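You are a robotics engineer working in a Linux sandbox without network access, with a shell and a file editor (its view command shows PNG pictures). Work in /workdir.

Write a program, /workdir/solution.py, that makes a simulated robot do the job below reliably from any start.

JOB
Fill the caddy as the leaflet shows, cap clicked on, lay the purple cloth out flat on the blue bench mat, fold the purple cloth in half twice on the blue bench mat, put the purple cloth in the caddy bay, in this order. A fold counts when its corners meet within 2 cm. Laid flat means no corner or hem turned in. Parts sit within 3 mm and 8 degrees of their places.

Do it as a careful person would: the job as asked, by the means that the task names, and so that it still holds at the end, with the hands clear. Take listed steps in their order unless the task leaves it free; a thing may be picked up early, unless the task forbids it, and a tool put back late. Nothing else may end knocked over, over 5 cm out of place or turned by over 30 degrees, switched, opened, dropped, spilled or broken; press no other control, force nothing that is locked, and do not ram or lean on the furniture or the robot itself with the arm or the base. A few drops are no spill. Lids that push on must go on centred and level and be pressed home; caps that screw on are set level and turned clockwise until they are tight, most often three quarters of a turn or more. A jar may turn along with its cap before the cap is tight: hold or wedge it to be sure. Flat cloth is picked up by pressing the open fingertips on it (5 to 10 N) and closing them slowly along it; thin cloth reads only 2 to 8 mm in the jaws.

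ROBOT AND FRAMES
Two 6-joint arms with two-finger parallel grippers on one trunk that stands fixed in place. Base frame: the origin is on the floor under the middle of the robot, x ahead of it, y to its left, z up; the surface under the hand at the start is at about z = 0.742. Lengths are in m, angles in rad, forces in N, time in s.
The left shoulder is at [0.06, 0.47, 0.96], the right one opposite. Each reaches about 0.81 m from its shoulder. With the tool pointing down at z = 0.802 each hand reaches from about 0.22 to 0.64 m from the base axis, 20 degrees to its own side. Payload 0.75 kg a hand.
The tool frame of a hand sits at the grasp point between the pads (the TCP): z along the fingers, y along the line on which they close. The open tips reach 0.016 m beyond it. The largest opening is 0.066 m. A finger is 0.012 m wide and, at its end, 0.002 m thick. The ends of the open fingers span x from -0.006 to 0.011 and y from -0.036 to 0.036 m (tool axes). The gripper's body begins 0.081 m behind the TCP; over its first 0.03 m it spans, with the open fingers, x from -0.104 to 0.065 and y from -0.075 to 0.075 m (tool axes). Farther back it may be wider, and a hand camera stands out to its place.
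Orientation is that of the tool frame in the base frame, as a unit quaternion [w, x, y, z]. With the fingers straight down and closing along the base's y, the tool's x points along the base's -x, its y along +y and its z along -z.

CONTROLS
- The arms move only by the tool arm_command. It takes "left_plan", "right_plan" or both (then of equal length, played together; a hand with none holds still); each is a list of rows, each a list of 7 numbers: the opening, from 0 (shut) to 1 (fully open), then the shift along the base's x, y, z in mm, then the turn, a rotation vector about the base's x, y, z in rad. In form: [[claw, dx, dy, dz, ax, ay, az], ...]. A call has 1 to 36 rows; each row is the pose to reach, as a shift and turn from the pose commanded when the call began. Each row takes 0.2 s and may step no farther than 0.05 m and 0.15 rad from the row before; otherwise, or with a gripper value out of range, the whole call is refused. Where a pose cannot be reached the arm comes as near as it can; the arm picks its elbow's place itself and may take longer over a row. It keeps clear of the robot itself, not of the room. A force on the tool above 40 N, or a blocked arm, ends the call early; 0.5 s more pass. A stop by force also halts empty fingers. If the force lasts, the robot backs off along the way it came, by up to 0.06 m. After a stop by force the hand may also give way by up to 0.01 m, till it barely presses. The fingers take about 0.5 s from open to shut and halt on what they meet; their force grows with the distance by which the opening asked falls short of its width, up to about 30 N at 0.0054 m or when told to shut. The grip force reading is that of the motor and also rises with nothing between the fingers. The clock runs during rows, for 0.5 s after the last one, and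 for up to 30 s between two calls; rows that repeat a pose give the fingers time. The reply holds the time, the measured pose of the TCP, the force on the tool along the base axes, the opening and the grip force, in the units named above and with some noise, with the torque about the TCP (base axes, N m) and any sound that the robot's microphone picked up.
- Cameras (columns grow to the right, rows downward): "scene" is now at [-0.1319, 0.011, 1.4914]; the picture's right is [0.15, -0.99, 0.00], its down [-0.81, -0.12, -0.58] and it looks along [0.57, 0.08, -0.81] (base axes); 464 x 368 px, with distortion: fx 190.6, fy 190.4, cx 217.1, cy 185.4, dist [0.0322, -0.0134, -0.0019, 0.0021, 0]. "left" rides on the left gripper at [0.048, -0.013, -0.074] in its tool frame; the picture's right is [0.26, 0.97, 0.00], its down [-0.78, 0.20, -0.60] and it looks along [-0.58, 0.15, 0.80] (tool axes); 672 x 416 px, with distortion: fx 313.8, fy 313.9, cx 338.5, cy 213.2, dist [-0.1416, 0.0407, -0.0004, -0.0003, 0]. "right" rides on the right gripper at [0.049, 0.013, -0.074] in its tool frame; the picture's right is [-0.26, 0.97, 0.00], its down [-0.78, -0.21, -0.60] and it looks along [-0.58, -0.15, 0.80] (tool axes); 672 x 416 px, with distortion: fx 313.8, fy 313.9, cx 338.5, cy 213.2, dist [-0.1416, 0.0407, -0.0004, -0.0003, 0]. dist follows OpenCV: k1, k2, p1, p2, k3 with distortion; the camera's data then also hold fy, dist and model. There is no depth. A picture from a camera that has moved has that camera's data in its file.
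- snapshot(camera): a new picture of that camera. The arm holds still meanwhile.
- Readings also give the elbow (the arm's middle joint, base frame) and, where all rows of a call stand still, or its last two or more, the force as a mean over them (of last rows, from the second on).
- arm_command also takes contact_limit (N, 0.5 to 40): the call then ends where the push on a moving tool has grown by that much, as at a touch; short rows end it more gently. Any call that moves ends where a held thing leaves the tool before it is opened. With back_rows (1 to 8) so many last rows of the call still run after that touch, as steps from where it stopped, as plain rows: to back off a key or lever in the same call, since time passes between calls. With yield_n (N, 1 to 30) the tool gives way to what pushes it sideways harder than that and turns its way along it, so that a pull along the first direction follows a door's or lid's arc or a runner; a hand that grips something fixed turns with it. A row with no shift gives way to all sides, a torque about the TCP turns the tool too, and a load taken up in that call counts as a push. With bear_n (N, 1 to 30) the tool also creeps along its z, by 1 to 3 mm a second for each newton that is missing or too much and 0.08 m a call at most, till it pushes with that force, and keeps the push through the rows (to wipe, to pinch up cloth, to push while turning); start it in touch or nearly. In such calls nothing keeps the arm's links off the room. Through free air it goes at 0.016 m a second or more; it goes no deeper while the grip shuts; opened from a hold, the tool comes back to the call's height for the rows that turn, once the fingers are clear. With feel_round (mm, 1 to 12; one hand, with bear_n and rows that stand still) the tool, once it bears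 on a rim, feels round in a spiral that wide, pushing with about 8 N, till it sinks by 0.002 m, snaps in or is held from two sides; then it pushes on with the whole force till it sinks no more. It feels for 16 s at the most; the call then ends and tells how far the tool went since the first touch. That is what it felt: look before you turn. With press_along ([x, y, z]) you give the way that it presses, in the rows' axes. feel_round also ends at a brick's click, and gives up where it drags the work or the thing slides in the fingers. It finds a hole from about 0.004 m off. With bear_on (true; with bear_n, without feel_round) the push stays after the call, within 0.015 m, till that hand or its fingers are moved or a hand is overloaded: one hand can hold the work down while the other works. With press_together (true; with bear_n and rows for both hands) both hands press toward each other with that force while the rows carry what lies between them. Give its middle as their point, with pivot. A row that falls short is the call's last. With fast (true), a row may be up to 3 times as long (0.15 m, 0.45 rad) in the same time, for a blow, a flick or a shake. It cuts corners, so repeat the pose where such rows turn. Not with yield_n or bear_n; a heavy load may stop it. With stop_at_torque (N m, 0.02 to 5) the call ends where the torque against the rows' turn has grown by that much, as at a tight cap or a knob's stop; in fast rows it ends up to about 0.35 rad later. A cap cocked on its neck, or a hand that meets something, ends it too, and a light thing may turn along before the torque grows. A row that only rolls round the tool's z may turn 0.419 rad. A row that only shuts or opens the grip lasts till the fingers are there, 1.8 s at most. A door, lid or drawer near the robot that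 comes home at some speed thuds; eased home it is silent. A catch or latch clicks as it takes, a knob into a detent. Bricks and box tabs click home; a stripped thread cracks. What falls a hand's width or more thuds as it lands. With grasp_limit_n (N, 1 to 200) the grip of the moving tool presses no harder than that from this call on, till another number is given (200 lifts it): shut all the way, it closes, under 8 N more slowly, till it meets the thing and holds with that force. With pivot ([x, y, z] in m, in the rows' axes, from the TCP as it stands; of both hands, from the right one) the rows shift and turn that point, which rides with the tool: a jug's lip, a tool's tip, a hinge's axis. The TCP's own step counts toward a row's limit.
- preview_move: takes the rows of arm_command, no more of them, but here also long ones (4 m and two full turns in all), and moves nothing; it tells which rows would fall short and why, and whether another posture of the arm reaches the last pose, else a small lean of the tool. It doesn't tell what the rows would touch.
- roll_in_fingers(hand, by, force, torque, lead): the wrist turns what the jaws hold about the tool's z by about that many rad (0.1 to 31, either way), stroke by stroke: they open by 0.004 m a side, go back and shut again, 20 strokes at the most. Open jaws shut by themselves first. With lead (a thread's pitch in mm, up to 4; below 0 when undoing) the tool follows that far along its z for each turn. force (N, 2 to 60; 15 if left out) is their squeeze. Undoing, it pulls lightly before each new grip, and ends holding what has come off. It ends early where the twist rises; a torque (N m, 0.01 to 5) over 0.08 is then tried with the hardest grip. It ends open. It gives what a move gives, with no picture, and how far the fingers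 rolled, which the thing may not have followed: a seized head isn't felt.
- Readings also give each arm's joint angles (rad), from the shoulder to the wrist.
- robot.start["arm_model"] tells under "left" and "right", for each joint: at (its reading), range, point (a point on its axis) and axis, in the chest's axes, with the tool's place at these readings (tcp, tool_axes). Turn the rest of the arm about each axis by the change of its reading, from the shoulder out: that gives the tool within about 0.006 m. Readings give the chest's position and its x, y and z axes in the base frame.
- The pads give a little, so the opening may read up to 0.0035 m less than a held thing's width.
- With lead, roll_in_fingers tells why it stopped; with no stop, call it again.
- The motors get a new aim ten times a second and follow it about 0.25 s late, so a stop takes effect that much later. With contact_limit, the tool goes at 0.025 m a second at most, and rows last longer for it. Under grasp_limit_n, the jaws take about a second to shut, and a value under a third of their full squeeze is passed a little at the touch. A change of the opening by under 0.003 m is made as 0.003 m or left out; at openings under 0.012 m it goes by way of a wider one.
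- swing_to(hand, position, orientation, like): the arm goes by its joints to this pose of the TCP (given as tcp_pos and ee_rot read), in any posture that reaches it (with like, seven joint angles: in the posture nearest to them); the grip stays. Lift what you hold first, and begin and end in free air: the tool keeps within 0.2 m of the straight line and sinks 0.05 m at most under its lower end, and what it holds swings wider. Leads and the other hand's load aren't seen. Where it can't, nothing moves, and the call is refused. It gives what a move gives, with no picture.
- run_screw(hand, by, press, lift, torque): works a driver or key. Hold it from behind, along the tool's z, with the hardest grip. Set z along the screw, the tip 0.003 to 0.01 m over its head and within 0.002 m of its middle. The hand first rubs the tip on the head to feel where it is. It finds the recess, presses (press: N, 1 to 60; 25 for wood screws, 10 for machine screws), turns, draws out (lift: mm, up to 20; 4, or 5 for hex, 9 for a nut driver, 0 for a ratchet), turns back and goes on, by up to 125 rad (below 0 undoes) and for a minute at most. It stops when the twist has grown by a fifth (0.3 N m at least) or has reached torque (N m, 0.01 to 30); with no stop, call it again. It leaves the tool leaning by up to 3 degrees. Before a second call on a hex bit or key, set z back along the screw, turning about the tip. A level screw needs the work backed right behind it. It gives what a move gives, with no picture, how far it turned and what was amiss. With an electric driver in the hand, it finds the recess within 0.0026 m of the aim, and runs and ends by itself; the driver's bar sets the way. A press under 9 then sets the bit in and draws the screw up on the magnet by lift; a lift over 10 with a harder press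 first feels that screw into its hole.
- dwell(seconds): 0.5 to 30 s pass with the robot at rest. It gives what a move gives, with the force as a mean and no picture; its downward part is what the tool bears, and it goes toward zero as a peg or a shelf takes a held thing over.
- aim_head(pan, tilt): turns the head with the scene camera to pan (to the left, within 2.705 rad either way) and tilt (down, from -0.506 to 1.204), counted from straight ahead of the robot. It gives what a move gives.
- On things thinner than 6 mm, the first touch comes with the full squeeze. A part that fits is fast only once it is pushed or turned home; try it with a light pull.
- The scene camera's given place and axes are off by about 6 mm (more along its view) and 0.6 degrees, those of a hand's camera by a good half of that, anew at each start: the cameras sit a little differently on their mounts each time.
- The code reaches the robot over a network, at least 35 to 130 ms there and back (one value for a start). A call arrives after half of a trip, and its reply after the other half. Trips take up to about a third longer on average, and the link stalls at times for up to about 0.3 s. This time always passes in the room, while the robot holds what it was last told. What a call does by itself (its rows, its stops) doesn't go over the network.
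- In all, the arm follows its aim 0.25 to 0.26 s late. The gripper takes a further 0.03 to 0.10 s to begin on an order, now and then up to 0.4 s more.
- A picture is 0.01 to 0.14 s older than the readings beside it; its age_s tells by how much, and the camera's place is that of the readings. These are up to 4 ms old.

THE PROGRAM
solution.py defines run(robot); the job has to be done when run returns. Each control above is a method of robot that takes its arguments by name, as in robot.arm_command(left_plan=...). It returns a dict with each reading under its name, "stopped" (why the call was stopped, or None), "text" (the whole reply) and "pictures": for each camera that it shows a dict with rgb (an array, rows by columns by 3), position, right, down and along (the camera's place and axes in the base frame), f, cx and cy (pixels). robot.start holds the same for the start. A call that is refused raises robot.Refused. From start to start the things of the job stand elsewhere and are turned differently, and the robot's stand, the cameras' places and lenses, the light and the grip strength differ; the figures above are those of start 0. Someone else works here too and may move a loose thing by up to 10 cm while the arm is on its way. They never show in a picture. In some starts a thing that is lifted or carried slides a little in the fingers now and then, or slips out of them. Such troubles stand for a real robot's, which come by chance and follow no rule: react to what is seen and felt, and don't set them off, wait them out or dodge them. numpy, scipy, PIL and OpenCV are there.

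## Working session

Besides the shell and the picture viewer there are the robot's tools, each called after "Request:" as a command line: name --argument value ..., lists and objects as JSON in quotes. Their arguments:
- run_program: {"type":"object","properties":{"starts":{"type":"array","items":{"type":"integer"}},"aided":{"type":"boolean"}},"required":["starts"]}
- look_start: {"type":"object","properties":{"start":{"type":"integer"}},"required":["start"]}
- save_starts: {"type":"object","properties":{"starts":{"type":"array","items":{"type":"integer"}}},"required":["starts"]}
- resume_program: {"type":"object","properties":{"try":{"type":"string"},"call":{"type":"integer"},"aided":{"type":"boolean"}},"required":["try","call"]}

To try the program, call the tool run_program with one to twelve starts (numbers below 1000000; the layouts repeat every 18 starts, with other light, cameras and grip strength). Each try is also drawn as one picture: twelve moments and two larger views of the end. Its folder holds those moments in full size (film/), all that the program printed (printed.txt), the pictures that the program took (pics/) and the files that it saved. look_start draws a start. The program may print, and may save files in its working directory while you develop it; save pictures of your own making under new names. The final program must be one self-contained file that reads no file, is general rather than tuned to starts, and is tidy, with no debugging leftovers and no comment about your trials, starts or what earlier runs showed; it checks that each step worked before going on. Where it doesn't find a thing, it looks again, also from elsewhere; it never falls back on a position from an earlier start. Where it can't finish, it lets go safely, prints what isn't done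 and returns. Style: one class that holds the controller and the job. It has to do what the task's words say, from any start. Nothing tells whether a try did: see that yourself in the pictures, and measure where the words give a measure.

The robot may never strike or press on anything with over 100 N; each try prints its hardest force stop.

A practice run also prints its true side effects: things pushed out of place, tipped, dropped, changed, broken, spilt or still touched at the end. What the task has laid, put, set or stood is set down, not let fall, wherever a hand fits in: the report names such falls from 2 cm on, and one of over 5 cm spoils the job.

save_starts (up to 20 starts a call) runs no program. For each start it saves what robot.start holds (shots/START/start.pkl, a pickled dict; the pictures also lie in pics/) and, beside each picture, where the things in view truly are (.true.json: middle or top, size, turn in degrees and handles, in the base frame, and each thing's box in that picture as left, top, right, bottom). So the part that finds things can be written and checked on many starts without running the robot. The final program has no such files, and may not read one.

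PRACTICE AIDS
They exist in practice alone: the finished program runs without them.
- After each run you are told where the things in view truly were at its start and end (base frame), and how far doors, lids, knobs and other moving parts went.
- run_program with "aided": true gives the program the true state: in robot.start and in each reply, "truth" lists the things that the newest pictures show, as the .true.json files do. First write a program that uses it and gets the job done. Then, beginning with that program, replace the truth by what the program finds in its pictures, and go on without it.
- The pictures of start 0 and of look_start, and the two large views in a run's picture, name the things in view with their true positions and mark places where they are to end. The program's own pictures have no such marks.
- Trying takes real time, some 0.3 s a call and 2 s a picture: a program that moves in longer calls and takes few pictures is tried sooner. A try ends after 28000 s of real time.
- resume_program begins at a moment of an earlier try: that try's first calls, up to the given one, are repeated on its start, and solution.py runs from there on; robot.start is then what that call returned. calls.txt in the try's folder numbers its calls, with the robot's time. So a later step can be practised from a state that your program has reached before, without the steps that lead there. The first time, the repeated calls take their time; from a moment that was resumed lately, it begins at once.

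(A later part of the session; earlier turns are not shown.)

```bash
cd /workdir; cat src/60_cloth.py src/80_fold.py src/85_stow.py
```

```text
    # ------------------------------------------------------------ seeing the cloth

    def survey_left(self):
        """Learn how the left arm truly stands."""
        mat = self.landmark("mat")
        sights = [(carry(mat, (-0.22, 0.3, 0)), (-0.6, -0.3)), (carry(mat, (-0.02, 0.3, 0)), (0.3, 0.6)),
                  (carry(mat, (-0.15, -0.05, 0)), (0.2, 0.5)), (self.landmark("caddy")[:3, 3], (-0.4, 0, 0.4))]
        self.park("right")
        self.calibrate("left", [self.viewpoint("left", ring(point, 0.1), swings) for point, swings in sights])

    def viewpoint(self, side, points, swings):
        """The pose from which the hand's camera sees most of these points on the bench, and steeply."""
        arm, points = self.arms[side], np.c_[points, np.full(len(points), BENCH)]
        lens = self.make_view(side, arm.first_picture)
        clear = cv2.erode(finger_mask(lens, arm.mount, OPENING, 4), np.ones((21, 21), np.uint8), borderValue=0)
        centre, options = (points.min(0) + points.max(0)) / 2, []
        for swing, lean, rise, height in product(swings, np.arange(-0.3, 0.85, 0.1), (0.1, 0.3), (0.27, 0.33, 0.39)):
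            camera = tool_pose((0, 0, 0), self.heading(side, centre) + swing, lean) @ arm.mount
            ray = camera[:3, :3] @ (0, -rise, 1)
            camera = frame(centre + ray * height / ray[2], camera[:3, :3])
            past_trunk = points[:, 0] + (camera[0, 3] - points[:, 0]) * (TRUNK_TOP - BENCH) / height > TRUNK_FRONT + 0.015
            shown = sample(clear, project(lens, points, camera)) * past_trunk
            options.append((shown.mean() - 0.4 * np.linalg.norm(ray[:2] / ray[2]), camera @ np.linalg.inv(arm.mount)))
        obstacles = self.obstacles(arm=OTHER[side])
        for _, pose in sorted(options, key=lambda option: -option[0]):
            if self.reaches(side, pose) and self.clearance(obstacles, hand_points(OPENING), [pose]) > 0.025:
                return pose
        raise Trouble("there is no way to look at the cloth")

    def view_cloth(self, side, centre):
        """Take pictures of the cloth from above until its whole outline is seen."""
        views, wanted = [], ring(centre, 0.16)
        self.park(OTHER[side])
        for swings in ((-0.7, -0.4), (0.4, 0.7), *[np.arange(-1.2, 1.3, 0.4)] * 2):
            self.travel(side, self.viewpoint(side, wanted, swings), grip=1.0)
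            views.append(self.look(side))
            outline = cloth_outline(views)
            if outline is None or (len(views) > 1 and outline.seen.mean() > 0.99):
                break
            unseen = outline.points[~outline.seen]
            wanted = np.vstack([outline.points[::8 if len(views) == 1 else 40], unseen, unseen + 0.03 * unit(unseen - outline.centre)])
        seen_cloth(self, views, outline)
        return outline

    def find_cloth(self):
        """The cloth's outline: looked for where it was last, then with the head, then all over the bench."""
        for place in (self.cloth, None, (0.35, 0.0), (0.4, 0.3), (0.4, -0.3)):
            if place is None:
                for side in SIDES:
                    self.park(side)
                glimpse = cloth_outline([self.snapshot("scene")], cell=0.003)
                place = glimpse and glimpse.centre
            outline = None if place is None else self.view_cloth("left" if place[1] > -0.12 else "right", np.array(place))
            if outline:
                self.cloth = outline.centre
                return outline
        raise Trouble("the cloth is nowhere to be seen")

    def close_up(self, side, place, reach=0.12):
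        """The cloth's outline round a place, from close by and as the arm's readings place it."""
        view = self.look(side)
        view.pose = self.tool(side) @ self.arms[side].mount
        outline = cloth_outline([view], place - reach, place + reach, 0.001)
        if outline is None or np.linalg.norm(outline.points[outline.seen] - place, axis=1).min(initial=1) > 0.025:
            raise Trouble("the cloth is not where it was")
        return outline

    def edge_near(self, side, place):
        """The point of the cloth's edge that is nearest to a place."""
        outline = self.close_up(side, place)
        points = outline.points[outline.seen]
        return points[np.argmin(np.linalg.norm(points - place, axis=1))]

    # ------------------------------------------------------------ handling the cloth

    def tips(self, side):
        return carry(self.tool(side), TIP)

    def touches(self, side, place, heading, stroke=(0, 0), gap=PINCH, flips=(0, 1)):
        """The ways to set the fingertips on a place, closing across a heading, and draw them along; the handiest first."""
        obstacles, points, found = self.obstacles(), hand_points(gap), []
        for flip, lean in product(flips, np.arange(-0.6, 0.65, 0.1)):
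            pose = hold_pose(above(place, 0.002), heading, flip, lean)
            way = [shifted(pose, lift) for lift in (UP * 0.07, UP * 0.004, (*stroke, 0.004), (*stroke, 0.07))]
            room = self.clearance(obstacles, points, way, 0.035) if self.reaches(side, *way) else 0
            if room > 0.003:
                cost = abs(lean - 0.1 * (-1) ** flip) + 0.15 * abs(posture(self.arms[side], pose)[5]) + 2 * ramp(room, 0.011, 0.003)
                found.append(SimpleNamespace(pose=pose, place=place, heading=heading, flip=flip, lean=lean, cost=cost))
        return sorted(found, key=lambda touch: touch.cost)

    def holds(self, side, point, heading, aim, count=40):
        """The ways to hold cloth at a point, first those where the fingers slant most nearly by a level vector."""
        obstacles, points, found = self.obstacles(), hand_points(0.01), []
        wanted = np.arcsin([bearing(heading)[:2] @ aim, cross(bearing(heading), aim)])
        for cost, lean, tilt in sorted((np.abs(slant - wanted) @ (1, 1.5), *slant)
                                       for slant in product(np.arange(-0.7, 0.75, 0.1), repeat=2)):
            pose = hold_pose(point, heading, self.arms[side].flip, lean, tilt)
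            if self.reaches(side, pose) and self.clearance(obstacles, points, [shifted(pose, UP * 0.01)]) > 0.012:
                found.append(SimpleNamespace(pose=pose, cost=cost))
                if len(found) == count:
                    break
        return found

    @staticmethod
    def handiest(options):
        """The handiest of each hand's ways that leave room between the hands."""
        points = hand_points(PINCH)
        points = points[bulk(points)]
        for ways in sorted(product(*options.values()), key=lambda ways: sum(way.cost for way in ways)):
            hands = [carry(way.pose, points) for way in ways]
            if len(hands) == 1 or cKDTree(hands[0]).query(hands[1], distance_upper_bound=HAND_ROOM)[0].min() > HAND_ROOM:
                return dict(zip(options, ways))
        raise Trouble("the hands cannot get there")

    def between_hands(self, centre, height, yaw, half, lead=0.0):
        """The ways to hold cloth taut along a yaw, from left to right, with the fingers slanting to its left by lead."""
        along = bearing(yaw)[:2]
        return {side: self.holds(side, above(centre - sign * half * along, height), yaw + (sign < 0) * np.pi,
                                 0.15 * sign * along + lead * leftward(along)) for side, sign in zip(SIDES, (1, -1))}

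    def plan(self, stations):
        """Each hand's path through stations, from the ways to be at each."""
        stations = [self.handiest(options) for options in stations]
        return {side: [station[side].pose for station in stations] for side in stations[0]}

    def bring(self, paths, step=0.015):
        """Carry the cloth along paths and check that the fingers still hold it."""
        if not self.move(paths, step) or min(self.gap(side) for side in paths) < 0.0008:
            raise Trouble("the cloth was not carried all the way")

    def hover(self, side, touch, gap=PINCH):
        self.arms[side].flip = touch.flip
        self.travel(side, shifted(touch.pose, UP * 0.06), grip=gap / OPENING)

    def bear(self, changes, grips=None, force=6):
        """Keep the fingertips pressed down through rows of shifts and turns about them."""
        commands = {}
        for side, rows in changes.items():
            arm = self.arms[side]
            tips = chain(arm, arm.command)[0] @ frame(TIP)
            commands[side] = [joint_angles(arm, nudge(tips, row) @ frame(-TIP), arm.command)[0] for row in rows]
        return self.send(commands, grips, bear_n=force, press_along=[0, 0, -1])

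    def press(self, poses, force=6):
        """Set the fingertips down and press them on the cloth, each pair as level as its pose asks."""
        self.move({side: [shifted(pose, UP * 0.008)] for side, pose in poses.items()}, step=0.015)
        if max(np.linalg.norm((self.tool(side) - pose)[:3, 3]) for side, pose in poses.items()) > 0.025:
            raise Trouble("the fingers did not get down to the cloth")
        self.bear({side: np.zeros((6, 6)) for side in poses}, force=force)
        for _ in range(3):
            errors = {side: self.tool(side)[2, 1] - pose[2, 1] for side, pose in poses.items() if self.gap(side) > 0.02}
            turns = {side: np.cross(UP, self.tool(side)[:3, 1]) * (error + 0.004 * np.sign(error))
                     for side, error in errors.items() if abs(error) > 0.007}
            if turns:
                self.bear({side: [np.r_[0, 0, 0, change]] * 3 for side, change in turns.items()}, force=force)

    def lift(self, sides, height=0.07):
        self.move({side: [shifted(self.tool(side), UP * height)] for side in sides}, step=0.015)

    def pinch(self, poses, force=6):
        """Press the open fingertips on the cloth, close them slowly along it and lift it a little."""
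        self.press(poses, force)
        for _ in range(4):
            gaps = {side: self.gap(side) for side in poses}
            count = int(max(gaps.values()) / 0.0045) + 1
            grips = {side: np.r_[np.linspace(gap / OPENING, 0, count + 1)[1:], 0] for side, gap in gaps.items()}
            if self.bear({side: np.zeros((count + 1, 6)) for side in poses}, grips, force):
                break
        self.lift(poses, 0.03)
        print('    pinched',[self.gap(side) for side in poses])
        if min(self.gap(side) for side in poses) < 0.001:
            raise Trouble("the pinch took no cloth")

    def scoop(self, side, touch, inward, force=7):
        """Pin all layers with one fingertip and sweep their edge up against it with the other, from the bare mat."""
        inward = np.r_[inward, 0]
        tilt = 0.06 * np.sign(cross(bearing(touch.heading), inward))
        self.press({side: hold_pose(above(touch.place, 0.003), touch.heading, touch.flip, touch.lean, tilt)}, force)

        def pin():
            return self.tips(side) @ inward + self.gap(side) / 2
        anchor, lead = pin(), 0.010
        for _ in range(12):
            gap = self.gap(side)
            gaps = gap - np.array([0, 1, 1, 1]) * (0.007 if gap > 0.0195 else gap)
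            shifts = lead + (gap - gaps[-1]) * np.array([0, 0.4, 0.5, 0.5])
            done = self.bear({side: np.outer(shifts, np.r_[inward, 0, 0, 0])}, {side: gaps / OPENING}, force)
            slip = anchor - pin()
            lead = slip * (1.2 if slip > 0 else 0.7) + 0.010 * (not done)
            if done and gaps[-1] == 0 and self.reading[side + "_finger_force"] > 20:
                break
        self.go(side, shifted(self.tool(side), UP * 0.025 + inward * 0.008), step=0.015)
        print('    pinched scoop',self.gap(side))
        if self.gap(side) < 0.001:
            raise Trouble("the scoop took no cloth")

    def release(self, sides, opening=0.45):
        self.send({side: [self.arms[side].command] * 4 for side in sides}, dict.fromkeys(sides, np.arange(1, 5) / 4 * opening))

    def put_down(self):
        """Lower any cloth that the hands hold, let go of it and rise."""
        holding = [side for side in SIDES if 0.0008 < self.gap(side) < 0.016]
        if holding:
            self.move({side: [shifted(self.tool(side), UP * min(BENCH + 0.035 - self.tips(side)[2], 0))] for side in holding},
                      step=0.02, contact_limit=15)
            self.release(holding)
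        low = [side for side in SIDES if self.tips(side)[2] < BENCH + 0.06]
        if low:
            self.lift(low)

    # ------------------------------------------------------------ folding

    def folding_place(self):
        """Where the cloth folded once suits both hands best: the near end of its open hem, and that hem's direction."""
        angle, x, y = (grid.ravel() for grid in np.meshgrid(
            np.arange(0.1, 1.3, 0.05), np.arange(0.2, 0.4, 0.005), np.arange(-0.2, 0.2, 0.005)))
        along, across = np.c_[np.sin(angle), np.cos(angle)], np.c_[np.cos(angle), -np.sin(angle)]

        def spot(far, wide):
            return np.c_[x, y] + (far * along + wide * across) * CLOTH / 2

        def reach(side, far, wide):
            return np.linalg.norm(spot(far, wide) - self.arms[side].points[0][:2], axis=1)
        margins = [x - 0.218, 0.585 - reach("left", 0.1, 0.1), 0.69 - reach("left", 1.9, 0.95),
                   0.725 - reach("right", 1.85, 0.95), 0.67 - reach("right", 1.5, 0.85),
                   self.from_leaflet(spot(2, 1)) - 0.005, self.from_leaflet(spot(2.4, 0.5)),
                   np.linalg.norm(spot(0, 1.5) - self.parts["bottle"][:2, 3], axis=1) - 0.09]
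        for far in (0, 1, 2):
            margins += [0.012 - outside(self.landmark("mat"), MAT_HALF, spot(far, wide)) for wide in (0, 1)]
            margins += [outside(self.landmark("caddy"), CADDY_HALF, spot(far / 2, 1)) - 0.025]
        best = np.argmin(np.exp(-np.array(margins) / 0.008).sum(0) + 0.5 * (angle - 0.9) ** 2)
        return spot(0, 0)[best], along[best]

    def fold_once(self, corners, near, along):
        """Lift the sheet by the middles of its side hems and lay it down doubled; the right hand keeps its hold."""
        middles = dict(zip(SIDES, (corners[[0, 3]] + corners[[1, 2]]) / 2))
        inward = {side: unit(middles[OTHER[side]] - middles[side]) for side in SIDES}
        touches = self.handiest({side: self.touches(side, middles[side] + 0.014 * inward[side], heading_of(inward[side]), flips=[0])
                                 for side in SIDES})
        for side in SIDES:
            self.hover(side, touches[side])
            shift = (self.edge_near(side, middles[side]) - middles[side]) @ inward[side] * inward[side]
            touches[side].pose = shifted(touches[side].pose, (*shift, 0))
        half = np.linalg.norm(carry(touches["left"].pose, TIP) - carry(touches["right"].pose, TIP)) / 2
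        across, centre, yaw, end_yaw = -leftward(along), corners.mean(0), heading_of(inward["left"]), heading_of(-along)
        end = near + CLOTH / 2 * along + (CLOTH / 2 - 0.012) * across
        stations = [self.between_hands(centre + share * (end - 0.185 * across - centre), 0.16 - 0.015 * share, yaw + share * (end_yaw - yaw), half)
                    for share in np.linspace(0, 1, 4)]
        stations += [self.between_hands(end - back * across, height, end_yaw, half, lead)
                     for back, height, lead in ((0.18, 0.135, 0), (0.11, 0.107, 0), (0.035, 0.04, -0.3), (0, 0.018, -0.3))]
        paths = self.plan(stations)
        self.pinch({side: touch.pose for side, touch in touches.items()})
        self.bring(paths)
        self.cloth = near + CLOTH / 2 * (along + across / 2)
        self.release(["left"])
        self.lift(["left"])

    def open_corner(self, outline, place, along, across):
        """The outermost corner of the layers near a place, whose hems run from it in these two directions."""
        points = outline.points[outline.seen & (np.linalg.norm(outline.points - place, axis=1) < 0.045)]
        if len(points) < 12:
            raise Trouble("a corner of the folded cloth is not in its place")
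        return sum(direction * np.percentile(points @ direction, 8) for direction in (along, across))

    def fold_again(self, near, along):
        """Carry the near end of the doubled cloth over to its far end: its crease in the right hand, its corners in the left."""
        across, inset, crease = -leftward(along), 0.016, self.tips("right")
        views, bite = [], SCOOP / 2 - OVERHANG
        for corner in (near + CLOTH * along, near):
            self.travel("left", self.viewpoint("left", ring(corner, 0.06), np.arange(-1.2, 1.3, 0.4)), grip=1.0)
            views.append(self.look("left"))
        outline = cloth_outline(views)
        if outline is None:
            raise Trouble("the folded cloth is not to be seen")
        near, far = self.open_corner(outline, near, along, across), self.open_corner(outline, near + CLOTH * along, -along, across)
        length, along = np.linalg.norm(far - near), unit(far - near)
        across, heading = -leftward(along), heading_of(along)
        mism(self,f'half {length:.3f} {(crease[:2]-near)@across:.3f}')
        ways = self.handiest({
            "left": self.touches("left", near + inset * across + bite * along, heading - np.pi / 2, SCOOP / 2 * along, SCOOP),
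            "right": self.holds("right", crease, heading, 0.2 * along - 0.5 * across, 80)})
        self.bring({"right": [ways["right"].pose]})
        self.hover("left", ways["left"], SCOOP)
        near = self.open_corner(self.close_up("left", near), near, along, across)
        ways["left"].place = near + inset * across + bite * along
        self.scoop("left", ways["left"], along)
        start = self.tips("left")[:2]

        def over(*steps):
            ends = far + inset * across - 0.028 * along, crease[:2] + along * ((far - crease[:2]) @ along - 0.025)
            return self.plan([{
                "left": self.holds("left", above(start + share * (ends[0] - start), height), heading - np.pi / 2,
                                   0.2 * across - 0.64 * max(2 * share - 1, -0.2) * along),
                "right": self.holds("right", above(crease[:2] + share * (ends[1] - crease[:2]), height + 0.006),
                                    heading - np.pi * min(share + 0.04, 1), -0.45 * across)} for share, height in steps])
        self.bring(over((0.12, 0.05), (0.3, 0.085), (0.5, 0.10)))
        try:
            far = self.open_corner(self.close_up("left", far), far, -along, across)
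        except Trouble:
            print('ACT far corner unseen')
        self.bring(over((0.7, 0.08), (0.9, 0.04), (1, 0.018)))
        self.cloth = far + CLOTH / 4 * (across - along)
        self.release(SIDES, 0.3)
        self.move({side: [shifted(self.tool(side), UP * 0.02 - 0.04 * self.tool(side)[:3, 2])] for side in SIDES}, step=0.015)
        return far, along

    def stroke_corner(self, far, along, height):
        """Pass the shut fingers low over the packet's corners, which lays down what still stands up."""
        across = -leftward(along)
        self.move(self.plan([{"left": self.holds("left", above(far + 0.012 * across + beyond * along, level), heading_of(along) - np.pi / 2,
                                                 0.1 * across + 0.1 * along)}
                             for beyond, level in ((-0.05, 0.055), (-0.055, height), (0.02, height), (0.025, 0.06))]),
                  step=0.01, grips={"left": 0.0})

    # ------------------------------------------------------------ stowing

    def bay(self):
        """The middle of the caddy's bay."""
        return carry(self.landmark("caddy"), (BAY_MIDDLE, 0, 0))[:2]

    def stow(self, middle, inward):
        """Take the packet by the middle of its first crease, carry it over the rim and lay it into the bay."""
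        heading = heading_of(inward) - np.pi / 2
        touch = self.handiest({"right": self.touches("right", middle + (STOW / 2 - OVERHANG) * inward, heading,
                                                     STOW / 2 * inward, STOW, [0])})["right"]
        self.park("left")
        self.hover("right", touch, STOW)
        touch.place = touch.place + (self.edge_near("right", middle) - middle) @ inward * inward
        self.scoop("right", touch, inward)
        mism(self,'scooped')
        start, bay, axes = self.tips("right")[:2], self.bay(), self.landmark("caddy")[:2, :2]
        yaw, entry = heading_of(axes[:, 0]), bay + 0.16 * axes[:, 1]
        stations = [self.holds("right", above(start + share * (entry - start), 0.13), heading + share * (yaw - heading), np.zeros(2))
                    for share in (0.05, 0.5, 1)]
        stations += [self.holds("right", above(bay + along * axes[:, 1], height), yaw, trail * axes[:, 1])
                     for along, height, trail in ((0.13, 0.095, 0.2), (0.08, 0.07, 0.45), (0.02, 0.055, 0.5), (-0.03, 0.035, 0.5), (-0.05, 0.02, 0.45))]
        self.bring(self.plan([{"right": ways} for ways in stations]))
        mism(self,'laid'); uv(self,axes[:,0],axes[:,1],bay)
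        self.cloth = bay
        self.release(["right"], 0.3)
        self.go("right", shifted(self.tool("right"), UP * 0.03 - 0.06 * self.tool("right")[:3, 2]), step=0.015)
```

```bash
cd /workdir; cat src/70_spread.py src/50_parts.py dev/cl.py dev/rec.py dev/e41.py
```

```text
    # ------------------------------------------------------------ laying the cloth flat

    def sheet_place(self):
        """Where the middle of the flat cloth's near hem belongs."""
        x, y = self.belief[self.slots["mat"]][:2]
        return np.array([x - MAT_HALF[0] + 0.004, np.clip(0, y + 0.09, y + 0.175)])

    def lay_flat(self):
        """Work the cloth until it lies flat on the mat; return its corners."""
        for attempt in range(1, 9):
            try:
                outline = self.find_cloth()
                corners = quadrangle(outline)
                if outline.area>0.9*CLOTH**2 and lies_flat(outline, corners) and outside(self.landmark("mat"), MAT_HALF, corners).max() < 0.006:
                    return corners
                self.smooth_out(outline) or (attempt % 7 and self.hang_out(outline)) or self.drag_out(outline)
            except Trouble as trouble:
                print('TROUBLE',trouble)
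                self.put_down()
        raise Trouble("the cloth does not lie flat on the mat")

    def freshness(self, corner):
        """Less for a corner each time that taking it has left it where it was."""
        return 0.4 ** sum(np.linalg.norm(corner.point - point) < 0.012 for point in self.spent)

    def corner_touches(self, side, corner, hem, bite, flips=(0, 1)):
        """The ways to take a corner with the fingers closing along one of its hems; bite is their middle's place along both."""
        along = corner.hems[hem]
        across = leftward(along) * np.sign(cross(along, corner.inward))
        return self.touches(side, corner.point + bite[0] * along + bite[1] * across, heading_of(across), flips=flips)

    def aim_at_corner(self, side, touch, corner, hem, bite):
        """Go over a corner and correct the touch by a close look."""
        self.spent.append(corner.point)
        self.hover(side, touch)
        for seen in cloth_corners(self.close_up(side, corner.point)):
            if np.linalg.norm(seen.point - corner.point) < 0.022 and seen.inward @ corner.inward > 0.85:
                return min(self.corner_touches(side, seen, hem, bite, [touch.flip]), default=touch,
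                           key=lambda other: abs(other.lean - touch.lean))
        return touch

    def drag_out(self, outline):
        """Pinch a corner and drag the cloth by it to where both hands reach, which draws its hems straight."""
        side, sign, hem = ("left", 1, 1) if outline.centre[1] > -0.1 else ("right", -1, 0)
        goal, bite = np.array([0.29, -0.06 * sign]), PINCH_BITE

        def promise(corner):
            leading = unit(corner.point - outline.centre) @ unit(goal - outline.centre)
            shadow = np.roll(outline.shadow, 12 - corner.index)[:25].mean()
            return self.freshness(corner) * (0.1 + corner.score) * np.exp(2 * leading - 3 * shadow)
        for corner in sorted(cloth_corners(outline), key=promise, reverse=True):
            for touch in self.corner_touches(side, corner, hem, bite)[:1]:
                self.park(OTHER[side])
                report(self,'DRAG',[corner])
                self.pinch({side: self.aim_at_corner(side, touch, corner, hem, bite).pose})
                heading = touch.heading + np.clip((1.1 * sign - touch.heading + np.pi) % (2 * np.pi) - np.pi, -1, 1)
                end = self.handiest({side: self.touches(side, goal, heading, flips=[touch.flip])})[side].pose
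                detour = [shifted(end, (0.06, 0.26 * sign, 0.25))] * int(np.linalg.norm(corner.point - goal) < 0.12)
                self.bring({side: [shifted(self.tool(side), UP * 0.015), *detour, shifted(end, UP * 0.025)]}, 0.02)
                self.cloth = goal + (0.06, 0.14 * sign)
                self.unpinch(side, end, 0.03 * bearing(heading - sign * np.pi / 2))
                return True
        raise Trouble("no corner of the cloth can be reached")

    def unpinch(self, side, pose, shift):
        """Set pinched cloth down and open the fingers along it as they shift, so that the ridge lies flat again."""
        shares = np.linspace(0.1, 1, 10)
        self.press({side: pose}, 3)
        self.bear({side: np.outer(shares, np.r_[shift, 0, 0, 0])}, {side: shares * PINCH / OPENING}, 3)
        self.lift([side])

    def hang_out(self, outline):
        """Take both ends of a hem, let the cloth hang and lay it down away from the robot; False if no hem can be taken."""
        spread = outline.area > 0.65 * CLOTH ** 2

        def promise(hem):
            return hem.score * np.prod([self.freshness(end) for end in hem.ends]) * (1 - 0.6 * spread * hem.along[1])
        bite, drop = (SCOOP_BITE, CLOTH - 0.01) if spread else (PINCH_BITE, CLOTH - 0.03)
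        for hem in sorted((hem for hem in cloth_hems(outline) if promise(hem) > (0.02 if spread else 0.1)), key=promise, reverse=True):
            ends = dict(zip(SIDES, (0, 1) if hem.along @ (0.3, -1) > 0 else (1, 0)))
            try:
                touches = self.handiest({side: self.corner_touches(side, hem.ends[end], 1 - end, bite, [0]) for side, end in ends.items()})
            except Trouble:
                continue
            report(self,f'HANG {promise(hem):.2f}',hem.ends)
            for side in SIDES[::-1]:
                touches[side] = self.aim_at_corner(side, touches[side], hem.ends[ends[side]], 1 - ends[side], bite)
            paths = self.laying_paths(touches["left"].place, touches["right"].place, drop, 0.01 if ends["right"] else -0.03)
            if spread:
                for side, end in ends.items():
                    self.scoop(side, touches[side], hem.ends[end].hems[1 - end])
            else:
                self.pinch({side: touch.pose for side, touch in touches.items()})
            self.bring(paths, 0.02)
            self.cloth = paths["left"][-1][0, 3] - CLOTH / 2, self.sheet_place()[1]
            self.release(SIDES)
            self.lift(SIDES)
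            return True
        return False

    def laying_paths(self, left, right, drop, room):
        """Paths that lift a hem from two places and lay the cloth out, ahead of its place as far as the leaflet leaves room."""
        yaw, ahead = (heading_of(right - left) + 1.5 * np.pi) % (2 * np.pi) - 1.5 * np.pi, np.array([1.0, 0.0])
        centre, start, half = (left + right) / 2, np.linalg.norm(right - left) / 2, CLOTH / 2 - 0.011
        for spare in np.arange(0.08 if self.sheet_place()[0] < 0.24 else 0.03, 0, -0.01):
            near = self.sheet_place() + spare * ahead
            end = self.between_hands(near + (drop + 0.002) * ahead, 0.02, -np.pi / 2, half, 0.55)
            hem = near + np.outer((-0.5, 0, 0.5), (0, CLOTH)) + CLOTH * ahead
            if all(ways and ways[0].cost < 0.7 for ways in end.values()) and self.from_leaflet(hem).min() > room:
                break
        lifting = [self.between_hands(centre + share * (near + 0.11 * ahead - centre), 0.08 + 0.11 * share,
                                      yaw - share * (yaw + np.pi / 2), start + share * (0.125 - start)) for share in (0.2, 0.6, 1)]
        back = min(spare, 0.025)
        laying = [self.between_hands(near + along * ahead, height, -np.pi / 2, half, lead) for along, height, lead in
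                  ((-back, drop + 0.003, 0), (-back - 0.01, drop - 0.022, 0), (drop - 0.065, 0.06, 0.55), (drop - 0.025, 0.026, 0.55))]
        print('ACT spare',round(spare,2))
        return self.plan([*lifting, *laying, end])

    def from_leaflet(self, places):
        """How far places lie from the leaflet's foot."""
        return outside(self.leaflet @ frame((LEAFLET_FOOT / 2, 0, 0)), (LEAFLET_FOOT / 2, LEAFLET_HALF), places)

    def smooth_out(self, outline):
        """Draw a nearly flat cloth by near corners too close to be taken, which unrolls its far hem; False if it cannot help."""
        place = self.sheet_place()
        for hem in cloth_hems(outline):
            corners = np.array([end.point for end in hem.ends])
            if (outline.area > 0.65 * CLOTH ** 2 and hem.along[1] < -0.95 and hem.score > 0.4
                    and corners[:, 0].min() < 0.235 and corners[:, 0].mean() > place[0] + 0.015):
                goals = place + np.outer((1, -1), (0, hem.length / 2 + 0.004))
                strokes = dict(zip(SIDES, np.clip(goals - corners, (-0.1, -0.02), (0, 0.02))))
                touches = self.handiest({side: self.touches(side, corner + (0.025, inset), 0.0, strokes[side], 0.0)
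                                         for side, corner, inset in zip(SIDES, corners, (-0.015, 0.015))})
                report(self,f'SMOOTH {strokes}',hem.ends)
                for side in SIDES:
                    self.hover(side, touches[side], 0.0)
                self.press({side: touch.pose for side, touch in touches.items()}, 5)
                self.bear({side: np.outer(np.linspace(0, 1, 16)[1:], np.r_[stroke, np.zeros(4)]) for side, stroke in strokes.items()}, force=5)
                self.lift(SIDES)
                self.cloth = place + (0.15, 0)
                return True
        return False

    # ------------------------------------------------------------ the caddy's parts

    def free_feet(self):
        """The places on the mat where a part can be."""
        feet = carry(self.landmark("mat"), lattice((*-MAT_HALF, 0), (2 * MAT_HALF[0], 0, 0), (0, 2 * MAT_HALF[1], 0), spacing=0.003))
        on_caddy = np.abs(carry(np.linalg.inv(self.landmark("caddy")), feet)[:, :2]) < CADDY_HALF + 0.005
        on_leaflet = np.abs(carry(np.linalg.inv(self.leaflet), feet)[:, :2] - (LEAFLET_FOOT / 2, 0)) < (LEAFLET_FOOT / 2, LEAFLET_HALF)
        return feet[~on_caddy.all(1) & ~on_leaflet.all(1)]

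    def find_parts(self, views, names):
        """Note where the pictures show these parts; returns the names of those found."""
        feet, found = self.free_feet(), []
        for name in [name for name in self.parts if name not in names] + [name for name in PROFILES if name in names]:
            if name in names:
                _, heights, colours = profile_of(name)
                key = next((colour for colour in colours if colour != "light"), "light")
                hints = sum(sample(view.maps[key] * view.clear, project(view, feet + UP * share * heights[-1]))
                            for view in views for share in (0.05, 0.3, 0.6, 0.9))
                likely = feet[hints > 0.5]
                scores = part_likeness(views, name, likely, np.tile(UP, (len(likely), 1)))
                print('    find',name,scores.max(initial=0).round(2),likely[scores.argmax()] if len(likely) else None)
                if scores.max(initial=0) < 0.55:
                    continue
                self.parts[name] = frame(likely[scores.argmax()])
                found.append(name)
            views = [hide(view, carry(self.parts[name], part_points(name))) for view in views]
        return found

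    def seat(self, name):
        """Where a part belongs."""
        if name == "cap":
            return self.parts["bottle"] @ frame(UP * CAP_SEAT)
        return self.landmark("caddy") @ frame((*SOCKETS[name][:2], FLOOR_HEIGHT))

    def plan_grasp(self, name):
        """The handiest grasp of a standing part that leaves the hand room, and the opening for it."""
        radii, heights, _ = profile_of(name)
        gap = 2 * np.interp(GRIP_HEIGHTS[name], heights, radii) + 0.026
        obstacles, points, point = self.obstacles(name), hand_points(gap), carry(self.parts[name], UP * GRIP_HEIGHTS[name])
        options = [(abs(lean - 0.15) + 0.5 * abs(swing), swing, lean)
                   for swing in np.arange(-1.5, 1.6, 0.25) for lean in np.arange(0.0, 1.0, 0.15)]
        best = (0.003, None)
        for _, swing, lean in sorted(options):
            grasp = tool_pose(point, self.heading("right", point) + swing, lean)
            way = [grasp @ frame(-UP * STAND_OFF), grasp, shifted(grasp, UP * 0.045)]
            room = self.clearance(obstacles, points, way)
            if room > best[0] and self.reaches("right", *way):
                best = room + 0.001, grasp
                if room > 0.011:
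                    break
        if best[1] is None:
            raise Trouble(f"no room to grasp the {name}")
        print('    grasp',name,round(best[0],3),round(swing,2),round(lean,2))
        return best[1], gap / OPENING

    def sight(self, name, view):
        """Correct a standing part's place by a near picture; False if it is not where it was."""
        fit = fit_part(view, name, self.parts[name], (0.005, 0.005, 0.001, 0.004, 0.004))
        likeness = part_likeness([view], name, fit.pose[None, :3, 3], fit.pose[None, :3, 2])[0]
        print('    sight',name,(fit.found*1000).round(1),round(fit.support,2),round(likeness,2))
        if fit.support < 0.3 or likeness < 0.4:
            return False
        self.parts[name] = frame((self.tool(view.camera) @ np.linalg.inv(view.tool) @ fit.pose)[:3, 3])
        return True

    def search(self, name):
        """Look over the mat again for a part."""
        views = []
        self.parts.pop(name, None)
        for pose in self.lookouts():
            self.travel("right", pose, grip=1.0)
            views.append(self.look("right"))
        self.find_parts(views, [part for part in PROFILES if part not in self.seated])
        if name not in self.parts:
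            raise Trouble(f"the {name} is not to be seen")

    def pick(self, name):
        """Take a standing part and lift it off the mat."""
        for _ in range(6):
            if name not in self.parts:
                self.search(name)
            grasp, opening = self.plan_grasp(name)
            planned = self.parts[name][:3, 3]
            self.travel("right", grasp @ frame(-UP * STAND_OFF), grip=opening)
            view = self.look("right")
            if not self.sight(name, view):
                if not self.find_parts([view], [name]):
                    self.search(name)
                continue
            shift = self.parts[name][:3, 3] - planned
            if np.linalg.norm(shift) > 0.012:
                continue
            grasp = shifted(grasp, shift)
            self.go("right", grasp @ frame(-UP * STAND_OFF * 0.7), grasp, step=0.015)
            if self.sight(name, self.look("right")):
                self.trim("right", np.zeros(3), self.parts[name][:3, 3])
                self.set_grip("right", 0.0)
                if self.gap("right") > opening * OPENING - 0.032:
                    self.held = name, np.linalg.inv(self.tool("right")) @ self.parts[name]
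                    self.go("right", shifted(self.tool("right"), UP * 0.045), step=0.015)
                    return
                self.set_grip("right", opening)
            self.go("right", self.tool("right") @ frame(-UP * STAND_OFF), step=0.02)
        raise Trouble(f"could not take the {name}")

    def sight_held(self, view):
        """Correct how the held part sits in the fingers."""
        name, in_hand = self.held
        across = carry(frame(axes=in_hand[:3, :3].T), (0, 1, 0))
        in_hand = in_hand @ frame(axes=turn(UP * np.arctan2(-across[0], across[1]))) @ frame(UP * 0)
        fit = fit_part(view, name, view.tool @ in_hand, (0.003, 0.001, 0.003, 0.015, 0.04))
        print('    held',name,(fit.found*1000).round(1),round(fit.support,2),fit.in_view.sum())
        self.held = name, np.linalg.inv(view.tool) @ fit.pose

    def pose_to_hold(self, foot, heading):
        """The tool's pose, at a heading, that holds the part upright with its foot at a point."""
        in_hand = self.held[1]
        up = in_hand[:3, 2]
        across = unit(np.array([0, 1, 0]) - up[1] * up)
        return frame(foot, turn(UP * heading)) @ np.linalg.inv(frame(in_hand[:3, 3], np.c_[np.cross(across, up), across, up]))

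    def plan_fitting(self, name, seat, lift):
        """The heading at which the hand has most room to put the held part on its seat."""
        obstacles, points = self.obstacles(name, "bottle" if name == "cap" else name), hand_points(self.gap("right") + 0.012)
        natural, best = self.heading("right", seat), (-np.inf, None)
        for swing in sorted(np.arange(-1.5, 1.6, 0.25), key=abs):
            way = [self.pose_to_hold(seat + UP * height, natural + swing) for height in (lift + 0.02, 0)]
            room = self.clearance(obstacles, points, way)
            if room > best[0] and self.reaches("right", *way):
                best = room + 0.001, natural + swing
                if room > 0.011:
                    break
        if best[1] is None:
            raise Trouble(f"the place of the {name} is out of reach")
        print('    fitting',name,round(best[0],3),round(swing,2))
        return best[1]

    def foot(self):
        """Where the held part's foot is."""
        return (self.tool("right") @ self.held[1])[:3, 3]

    def aim(self, name):
        """Look at the held part and its seat; returns the seat's point as the arm's readings place it."""
        view = self.look("right")
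        self.sight_held(view)
        if name == "cap":
            self.sight("bottle", hide(view, carry(view.tool @ self.held[1], part_points("cap")), 4))
            return self.seat(name)[:3, 3]
        return (self.tool("right") @ np.linalg.inv(view.tool) @ self.seat(name))[:3, 3]

    def fit_in(self, name):
        """Put the held part into its socket, or the cap onto the bottle."""
        seat = self.seat(name)[:3, 3]
        mouth = 0.0125 if name == "cap" else FOAM_HEIGHT - FLOOR_HEIGHT
        heading = self.plan_fitting(name, seat, mouth)
        self.travel("right", self.pose_to_hold(seat + UP * (mouth + 0.035), heading))
        for height in (0.016, 0.004):
            seat = self.aim(name)
            self.go("right", self.pose_to_hold(seat + UP * (mouth + height), heading), step=0.008)
            print('    off',((self.foot()-seat-UP*mouth)*1000).round(1))
        seat = self.aim(name)
        self.trim("right", self.held[1][:3, 3], seat)
        print('    trimmed',((self.foot()-seat-UP*mouth)*1000).round(1))
        self.go("right", shifted(self.tool("right"), (seat + UP * (mouth - 0.008) - self.foot()) * UP), step=0.004, free=False)
        print('    entered',((self.foot()-seat-UP*mouth)*1000).round(1))
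        if self.foot()[2] > seat[2] + mouth - 0.003:
            self.send({"right": [self.arms["right"].command] * 2}, bear_n=8, feel_round=4, press_along=[0, 0, -1])
            print('    felt',((self.foot()-seat-UP*mouth)*1000).round(1))
        self.go("right", shifted(self.tool("right"), seat - UP * 0.004 - self.foot()), step=0.008, free=False)
        print('    down',((self.foot()-seat)*1000).round(1))
        if name == "cap":
            self.send({"right": [self.arms["right"].command] * 10}, bear_n=20, press_along=[0, 0, -1])
            print('    pressed',((self.foot()-seat)*1000).round(1))
            self.go("right", self.tool("right"), free=False)
        self.aim(name)
        self.parts[name], self.held = frame(self.foot()), None
        self.seated.append(name)
        self.set_grip("right", (self.gap("right") + 0.014) / OPENING)
        self.go("right", shifted(self.tool("right"), UP * 0.07), step=0.02)
        self.sight(name, self.look("right"))
def truec(job):
    return np.array(job.robot.truth['purple cloth']['own_corners'])
def seen_cloth(job,views,o):
    r=job.robot; t=r.truth.get('purple cloth',{})
    print('VIEWS',','.join(map(str,[k for k,x in enumerate(r.log) if x[0]=='snapshot'][-len(views):])),'area',o and round(o.area/CLOTH**2,2),'true',t.get('lies_open'),'seen',o and round(o.seen.mean(),2))
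def report(job,what,cs):
    if 'purple cloth' not in job.robot.truth: return print('ACT',what)
    C=truec(job)[:,:2]; print('ACT',what,[(int(np.argmin(np.linalg.norm(C-c.point,axis=1))),round(np.linalg.norm(C-c.point,axis=1).min()*1000)) for c in cs])
def mism(job,label=''):
    if 'purple cloth' not in job.robot.truth: return
    C=truec(job); D=sorted(round(float(np.linalg.norm(C[i]-C[j])*1000)) for i in range(4) for j in range(i)); print('MISMATCH',label,D,'z',((C[:,2]-BENCH)*1000).round().astype(int).tolist())
def uv(job,u,v,o): print('   uv',[(round((c[:2]-o)@u*1000),round((c[:2]-o)@v*1000),round((c[2]-BENCH)*1000)) for c in truec(job)])
def rel(job,side,cs,u):
    C=truec(job); t=job.tips(side); return [[round(1000*v) for v in ((C[c,:2]-t[:2])@u,(C[c,:2]-t[:2])@leftward(u),C[c,2]-t[2])] for c in cs]
def scoop2(self,side,touch,inward,final,force=7,tilt=0.06,keep=0.0):
    inward=np.r_[inward,0]; tilt=tilt*np.sign(cross(bearing(touch.heading),inward))
    self.press({side:hold_pose(above(touch.place,0.003),touch.heading,touch.flip,touch.lean,tilt)},force)
    pin=lambda: self.tips(side)@inward+self.gap(side)/2
    anchor,lead=pin(),0.010; tr=[]
    for _ in range(9):
        gap=self.gap(side); last=gap<0.0195
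        gaps=gap-np.array([0,1,1,1])*(0.007 if not last else gap-final)
        shifts=lead+(gap-gaps[-1])*np.array([0,0.4,0.5,0.5])*(1-keep*last)
        done=self.bear({side:np.outer(shifts,np.r_[inward,0,0,0])},{side:gaps/OPENING},force)
        slip=anchor-pin(); lead=slip*(1.2 if slip>0 else 0.7)+0.010*(not done); tr.append(round(-slip*1000))
        if done and last: break
    return tr

# ---- development harness
import pickle, time, builtins
np.set_printoptions(precision=4,suppress=True,linewidth=200)
_f=open('log.txt','w')
def print(*a,**k): builtins.print(*a,**k,file=_f,flush=True)
def dumps_state(job):
    d={k:v for k,v in vars(job).items() if k not in('robot','reading','views')}
    d['arms']={h:SimpleNamespace(**{k:v for k,v in vars(a).items() if k!='first_picture'}) for h,a in job.arms.items()}
    return pickle.dumps(d)
class Rec:
    def __init__(s,robot):
        s.robot=robot; s.start=robot.start; s.Refused=robot.Refused; s.log=[]; s.truth={}; s.job=None; s.keep('start',{},robot.start)
    def keep(s,name,kw,r):
        for t in r.get('truth') or []: s.truth[t['name']]=t
        r=dict(r)
        if 'pictures' in r: r['pictures']={c:dict(p,rgb=cv2.imencode('.png',np.ascontiguousarray(p['rgb'][...,::-1]))[1].tobytes()) for c,p in r['pictures'].items()}
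        if s.job is not None: r['state']=dumps_state(s.job)
        s.log.append((name,kw,r))
    def __getattr__(s,name):
        def f(**kw):
            t=time.time(); r=getattr(s.robot,name)(**kw); r['wall']=time.time()-t
            s.keep(name,kw,r)
            if 'clock' in r:
                keys=('clock','left_','right_','chest','head pan')
                extra=' | '.join(l for l in r['text'].split('\n') if not l.startswith(keys) and 'joints allow' not in l)
                hs=[h for h in SIDES if h+'_plan' in kw]
                print(f"  #{len(s.log)-1} t={r['clock']} {name}",*[f"{h[0]} n={len(kw[h+'_plan'])} p={r[h+'_tcp_pos']} F={r[h+'_contact_force']} gap={r[h+'_finger_gap']} gf={r[h+'_finger_force']}" for h in hs],{k:v for k,v in kw.items() if not k.endswith('_plan')} or '',f"w={r['wall']:.1f}",extra[:300])
            else: print(f"  #{len(s.log)-1} {name} {kw if name=='snapshot' else ''}")
            return r
        return f
    def save(s): pickle.dump(s.log,open('log.pkl','wb'))
def run(robot):
    r=Rec(robot)
    try: main(r)
    except Exception:
        import traceback; traceback.print_exc(file=_f); builtins.print(traceback.format_exc().strip().split("\n")[-1][-100:])
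    finally: r.save()
_B=[[0.642,-0.187],[0.648,-0.327],[0.667,-0.368],[0.497,-0.221],[0.631,-0.42],[0.647,-0.424],[0.472,-0.297],[0.524,-0.116],[0.514,-0.4],[0.522,-0.335],[0.729,-0.419],[0.661,-0.244],[0.5,-0.089],[0.531,-0.405],[0.588,-0.456],[0.437,-0.096],[0.549,-0.109],[0.605,-0.136]]
def layout(r): return int(np.argmin(np.linalg.norm(np.array(_B)-r.truth['screen cleaner bottle']['centre'][:2],axis=1)))
def corners(r):
    c=r.truth['purple cloth']; C=np.array(c['own_corners']); print('CLOTH',C.round(3).tolist(),'sides',np.linalg.norm(C-np.roll(C,-1,0),axis=1).round(3),{k:v for k,v in c.items() if k not in('name','centre','corners','own_corners','box')}); return C
def resumed(r,run,start,call):
    """job with the state saved at a snapshot of an earlier try; call counts in that try's own log"""
    log=pickle.load(open(f'/workdir/runs/{run:03d}_start{start}/log.pkl','rb'))
    job=CaddyJob.__new__(CaddyJob); job.__dict__.update(pickle.loads(log[call][2]['state'])); job.robot=r; r.job=job
    job.reading=next((x[2] for x in log[call::-1] if 'left_tcp_pos' in x[2]))
    first=pickle.load(open(f'/workdir/shots/{start%18}/start.pkl','rb'))
    for h,a in job.arms.items(): a.first_picture=a.first_picture if hasattr(a,'first_picture') else first['pictures'][h]
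    for x in log[:call+1]:
        for t in x[2].get('truth') or []: r.truth[t['name']]=t
    return job
def folds(job,r,S):
    near,along=job.folding_place(); job.fold_once(S,near,along); far,along=job.fold_again(near,along); across=-leftward(along)
    o=job.view_cloth('left',job.cloth); mism(job,'packet'); uv(job,along,across,far)
    job.travel('left',job.viewpoint('left',ring(far,0.03),np.arange(-1.2,1.3,0.4))); job.look('left')
    job.stow(o.centre+0.074*across,-across)
    o=job.view_cloth('right',job.cloth); mism(job,'stowed'); uv(job,np.array([1,0]),np.array([0,1]),job.bay())
def main(r):
    job=CaddyJob(r); r.job=job
    job.survey(); job.survey_left()
    S=job.lay_flat(); print('DONE flat',((S-truec(job)[np.argmin(np.linalg.norm(S[:,None]-truec(job)[:,:2],axis=2),1),:2])*1000).round().astype(int).tolist(),((truec(job)[:,2]-BENCH)*1000).round())
    folds(job,r,S)
```

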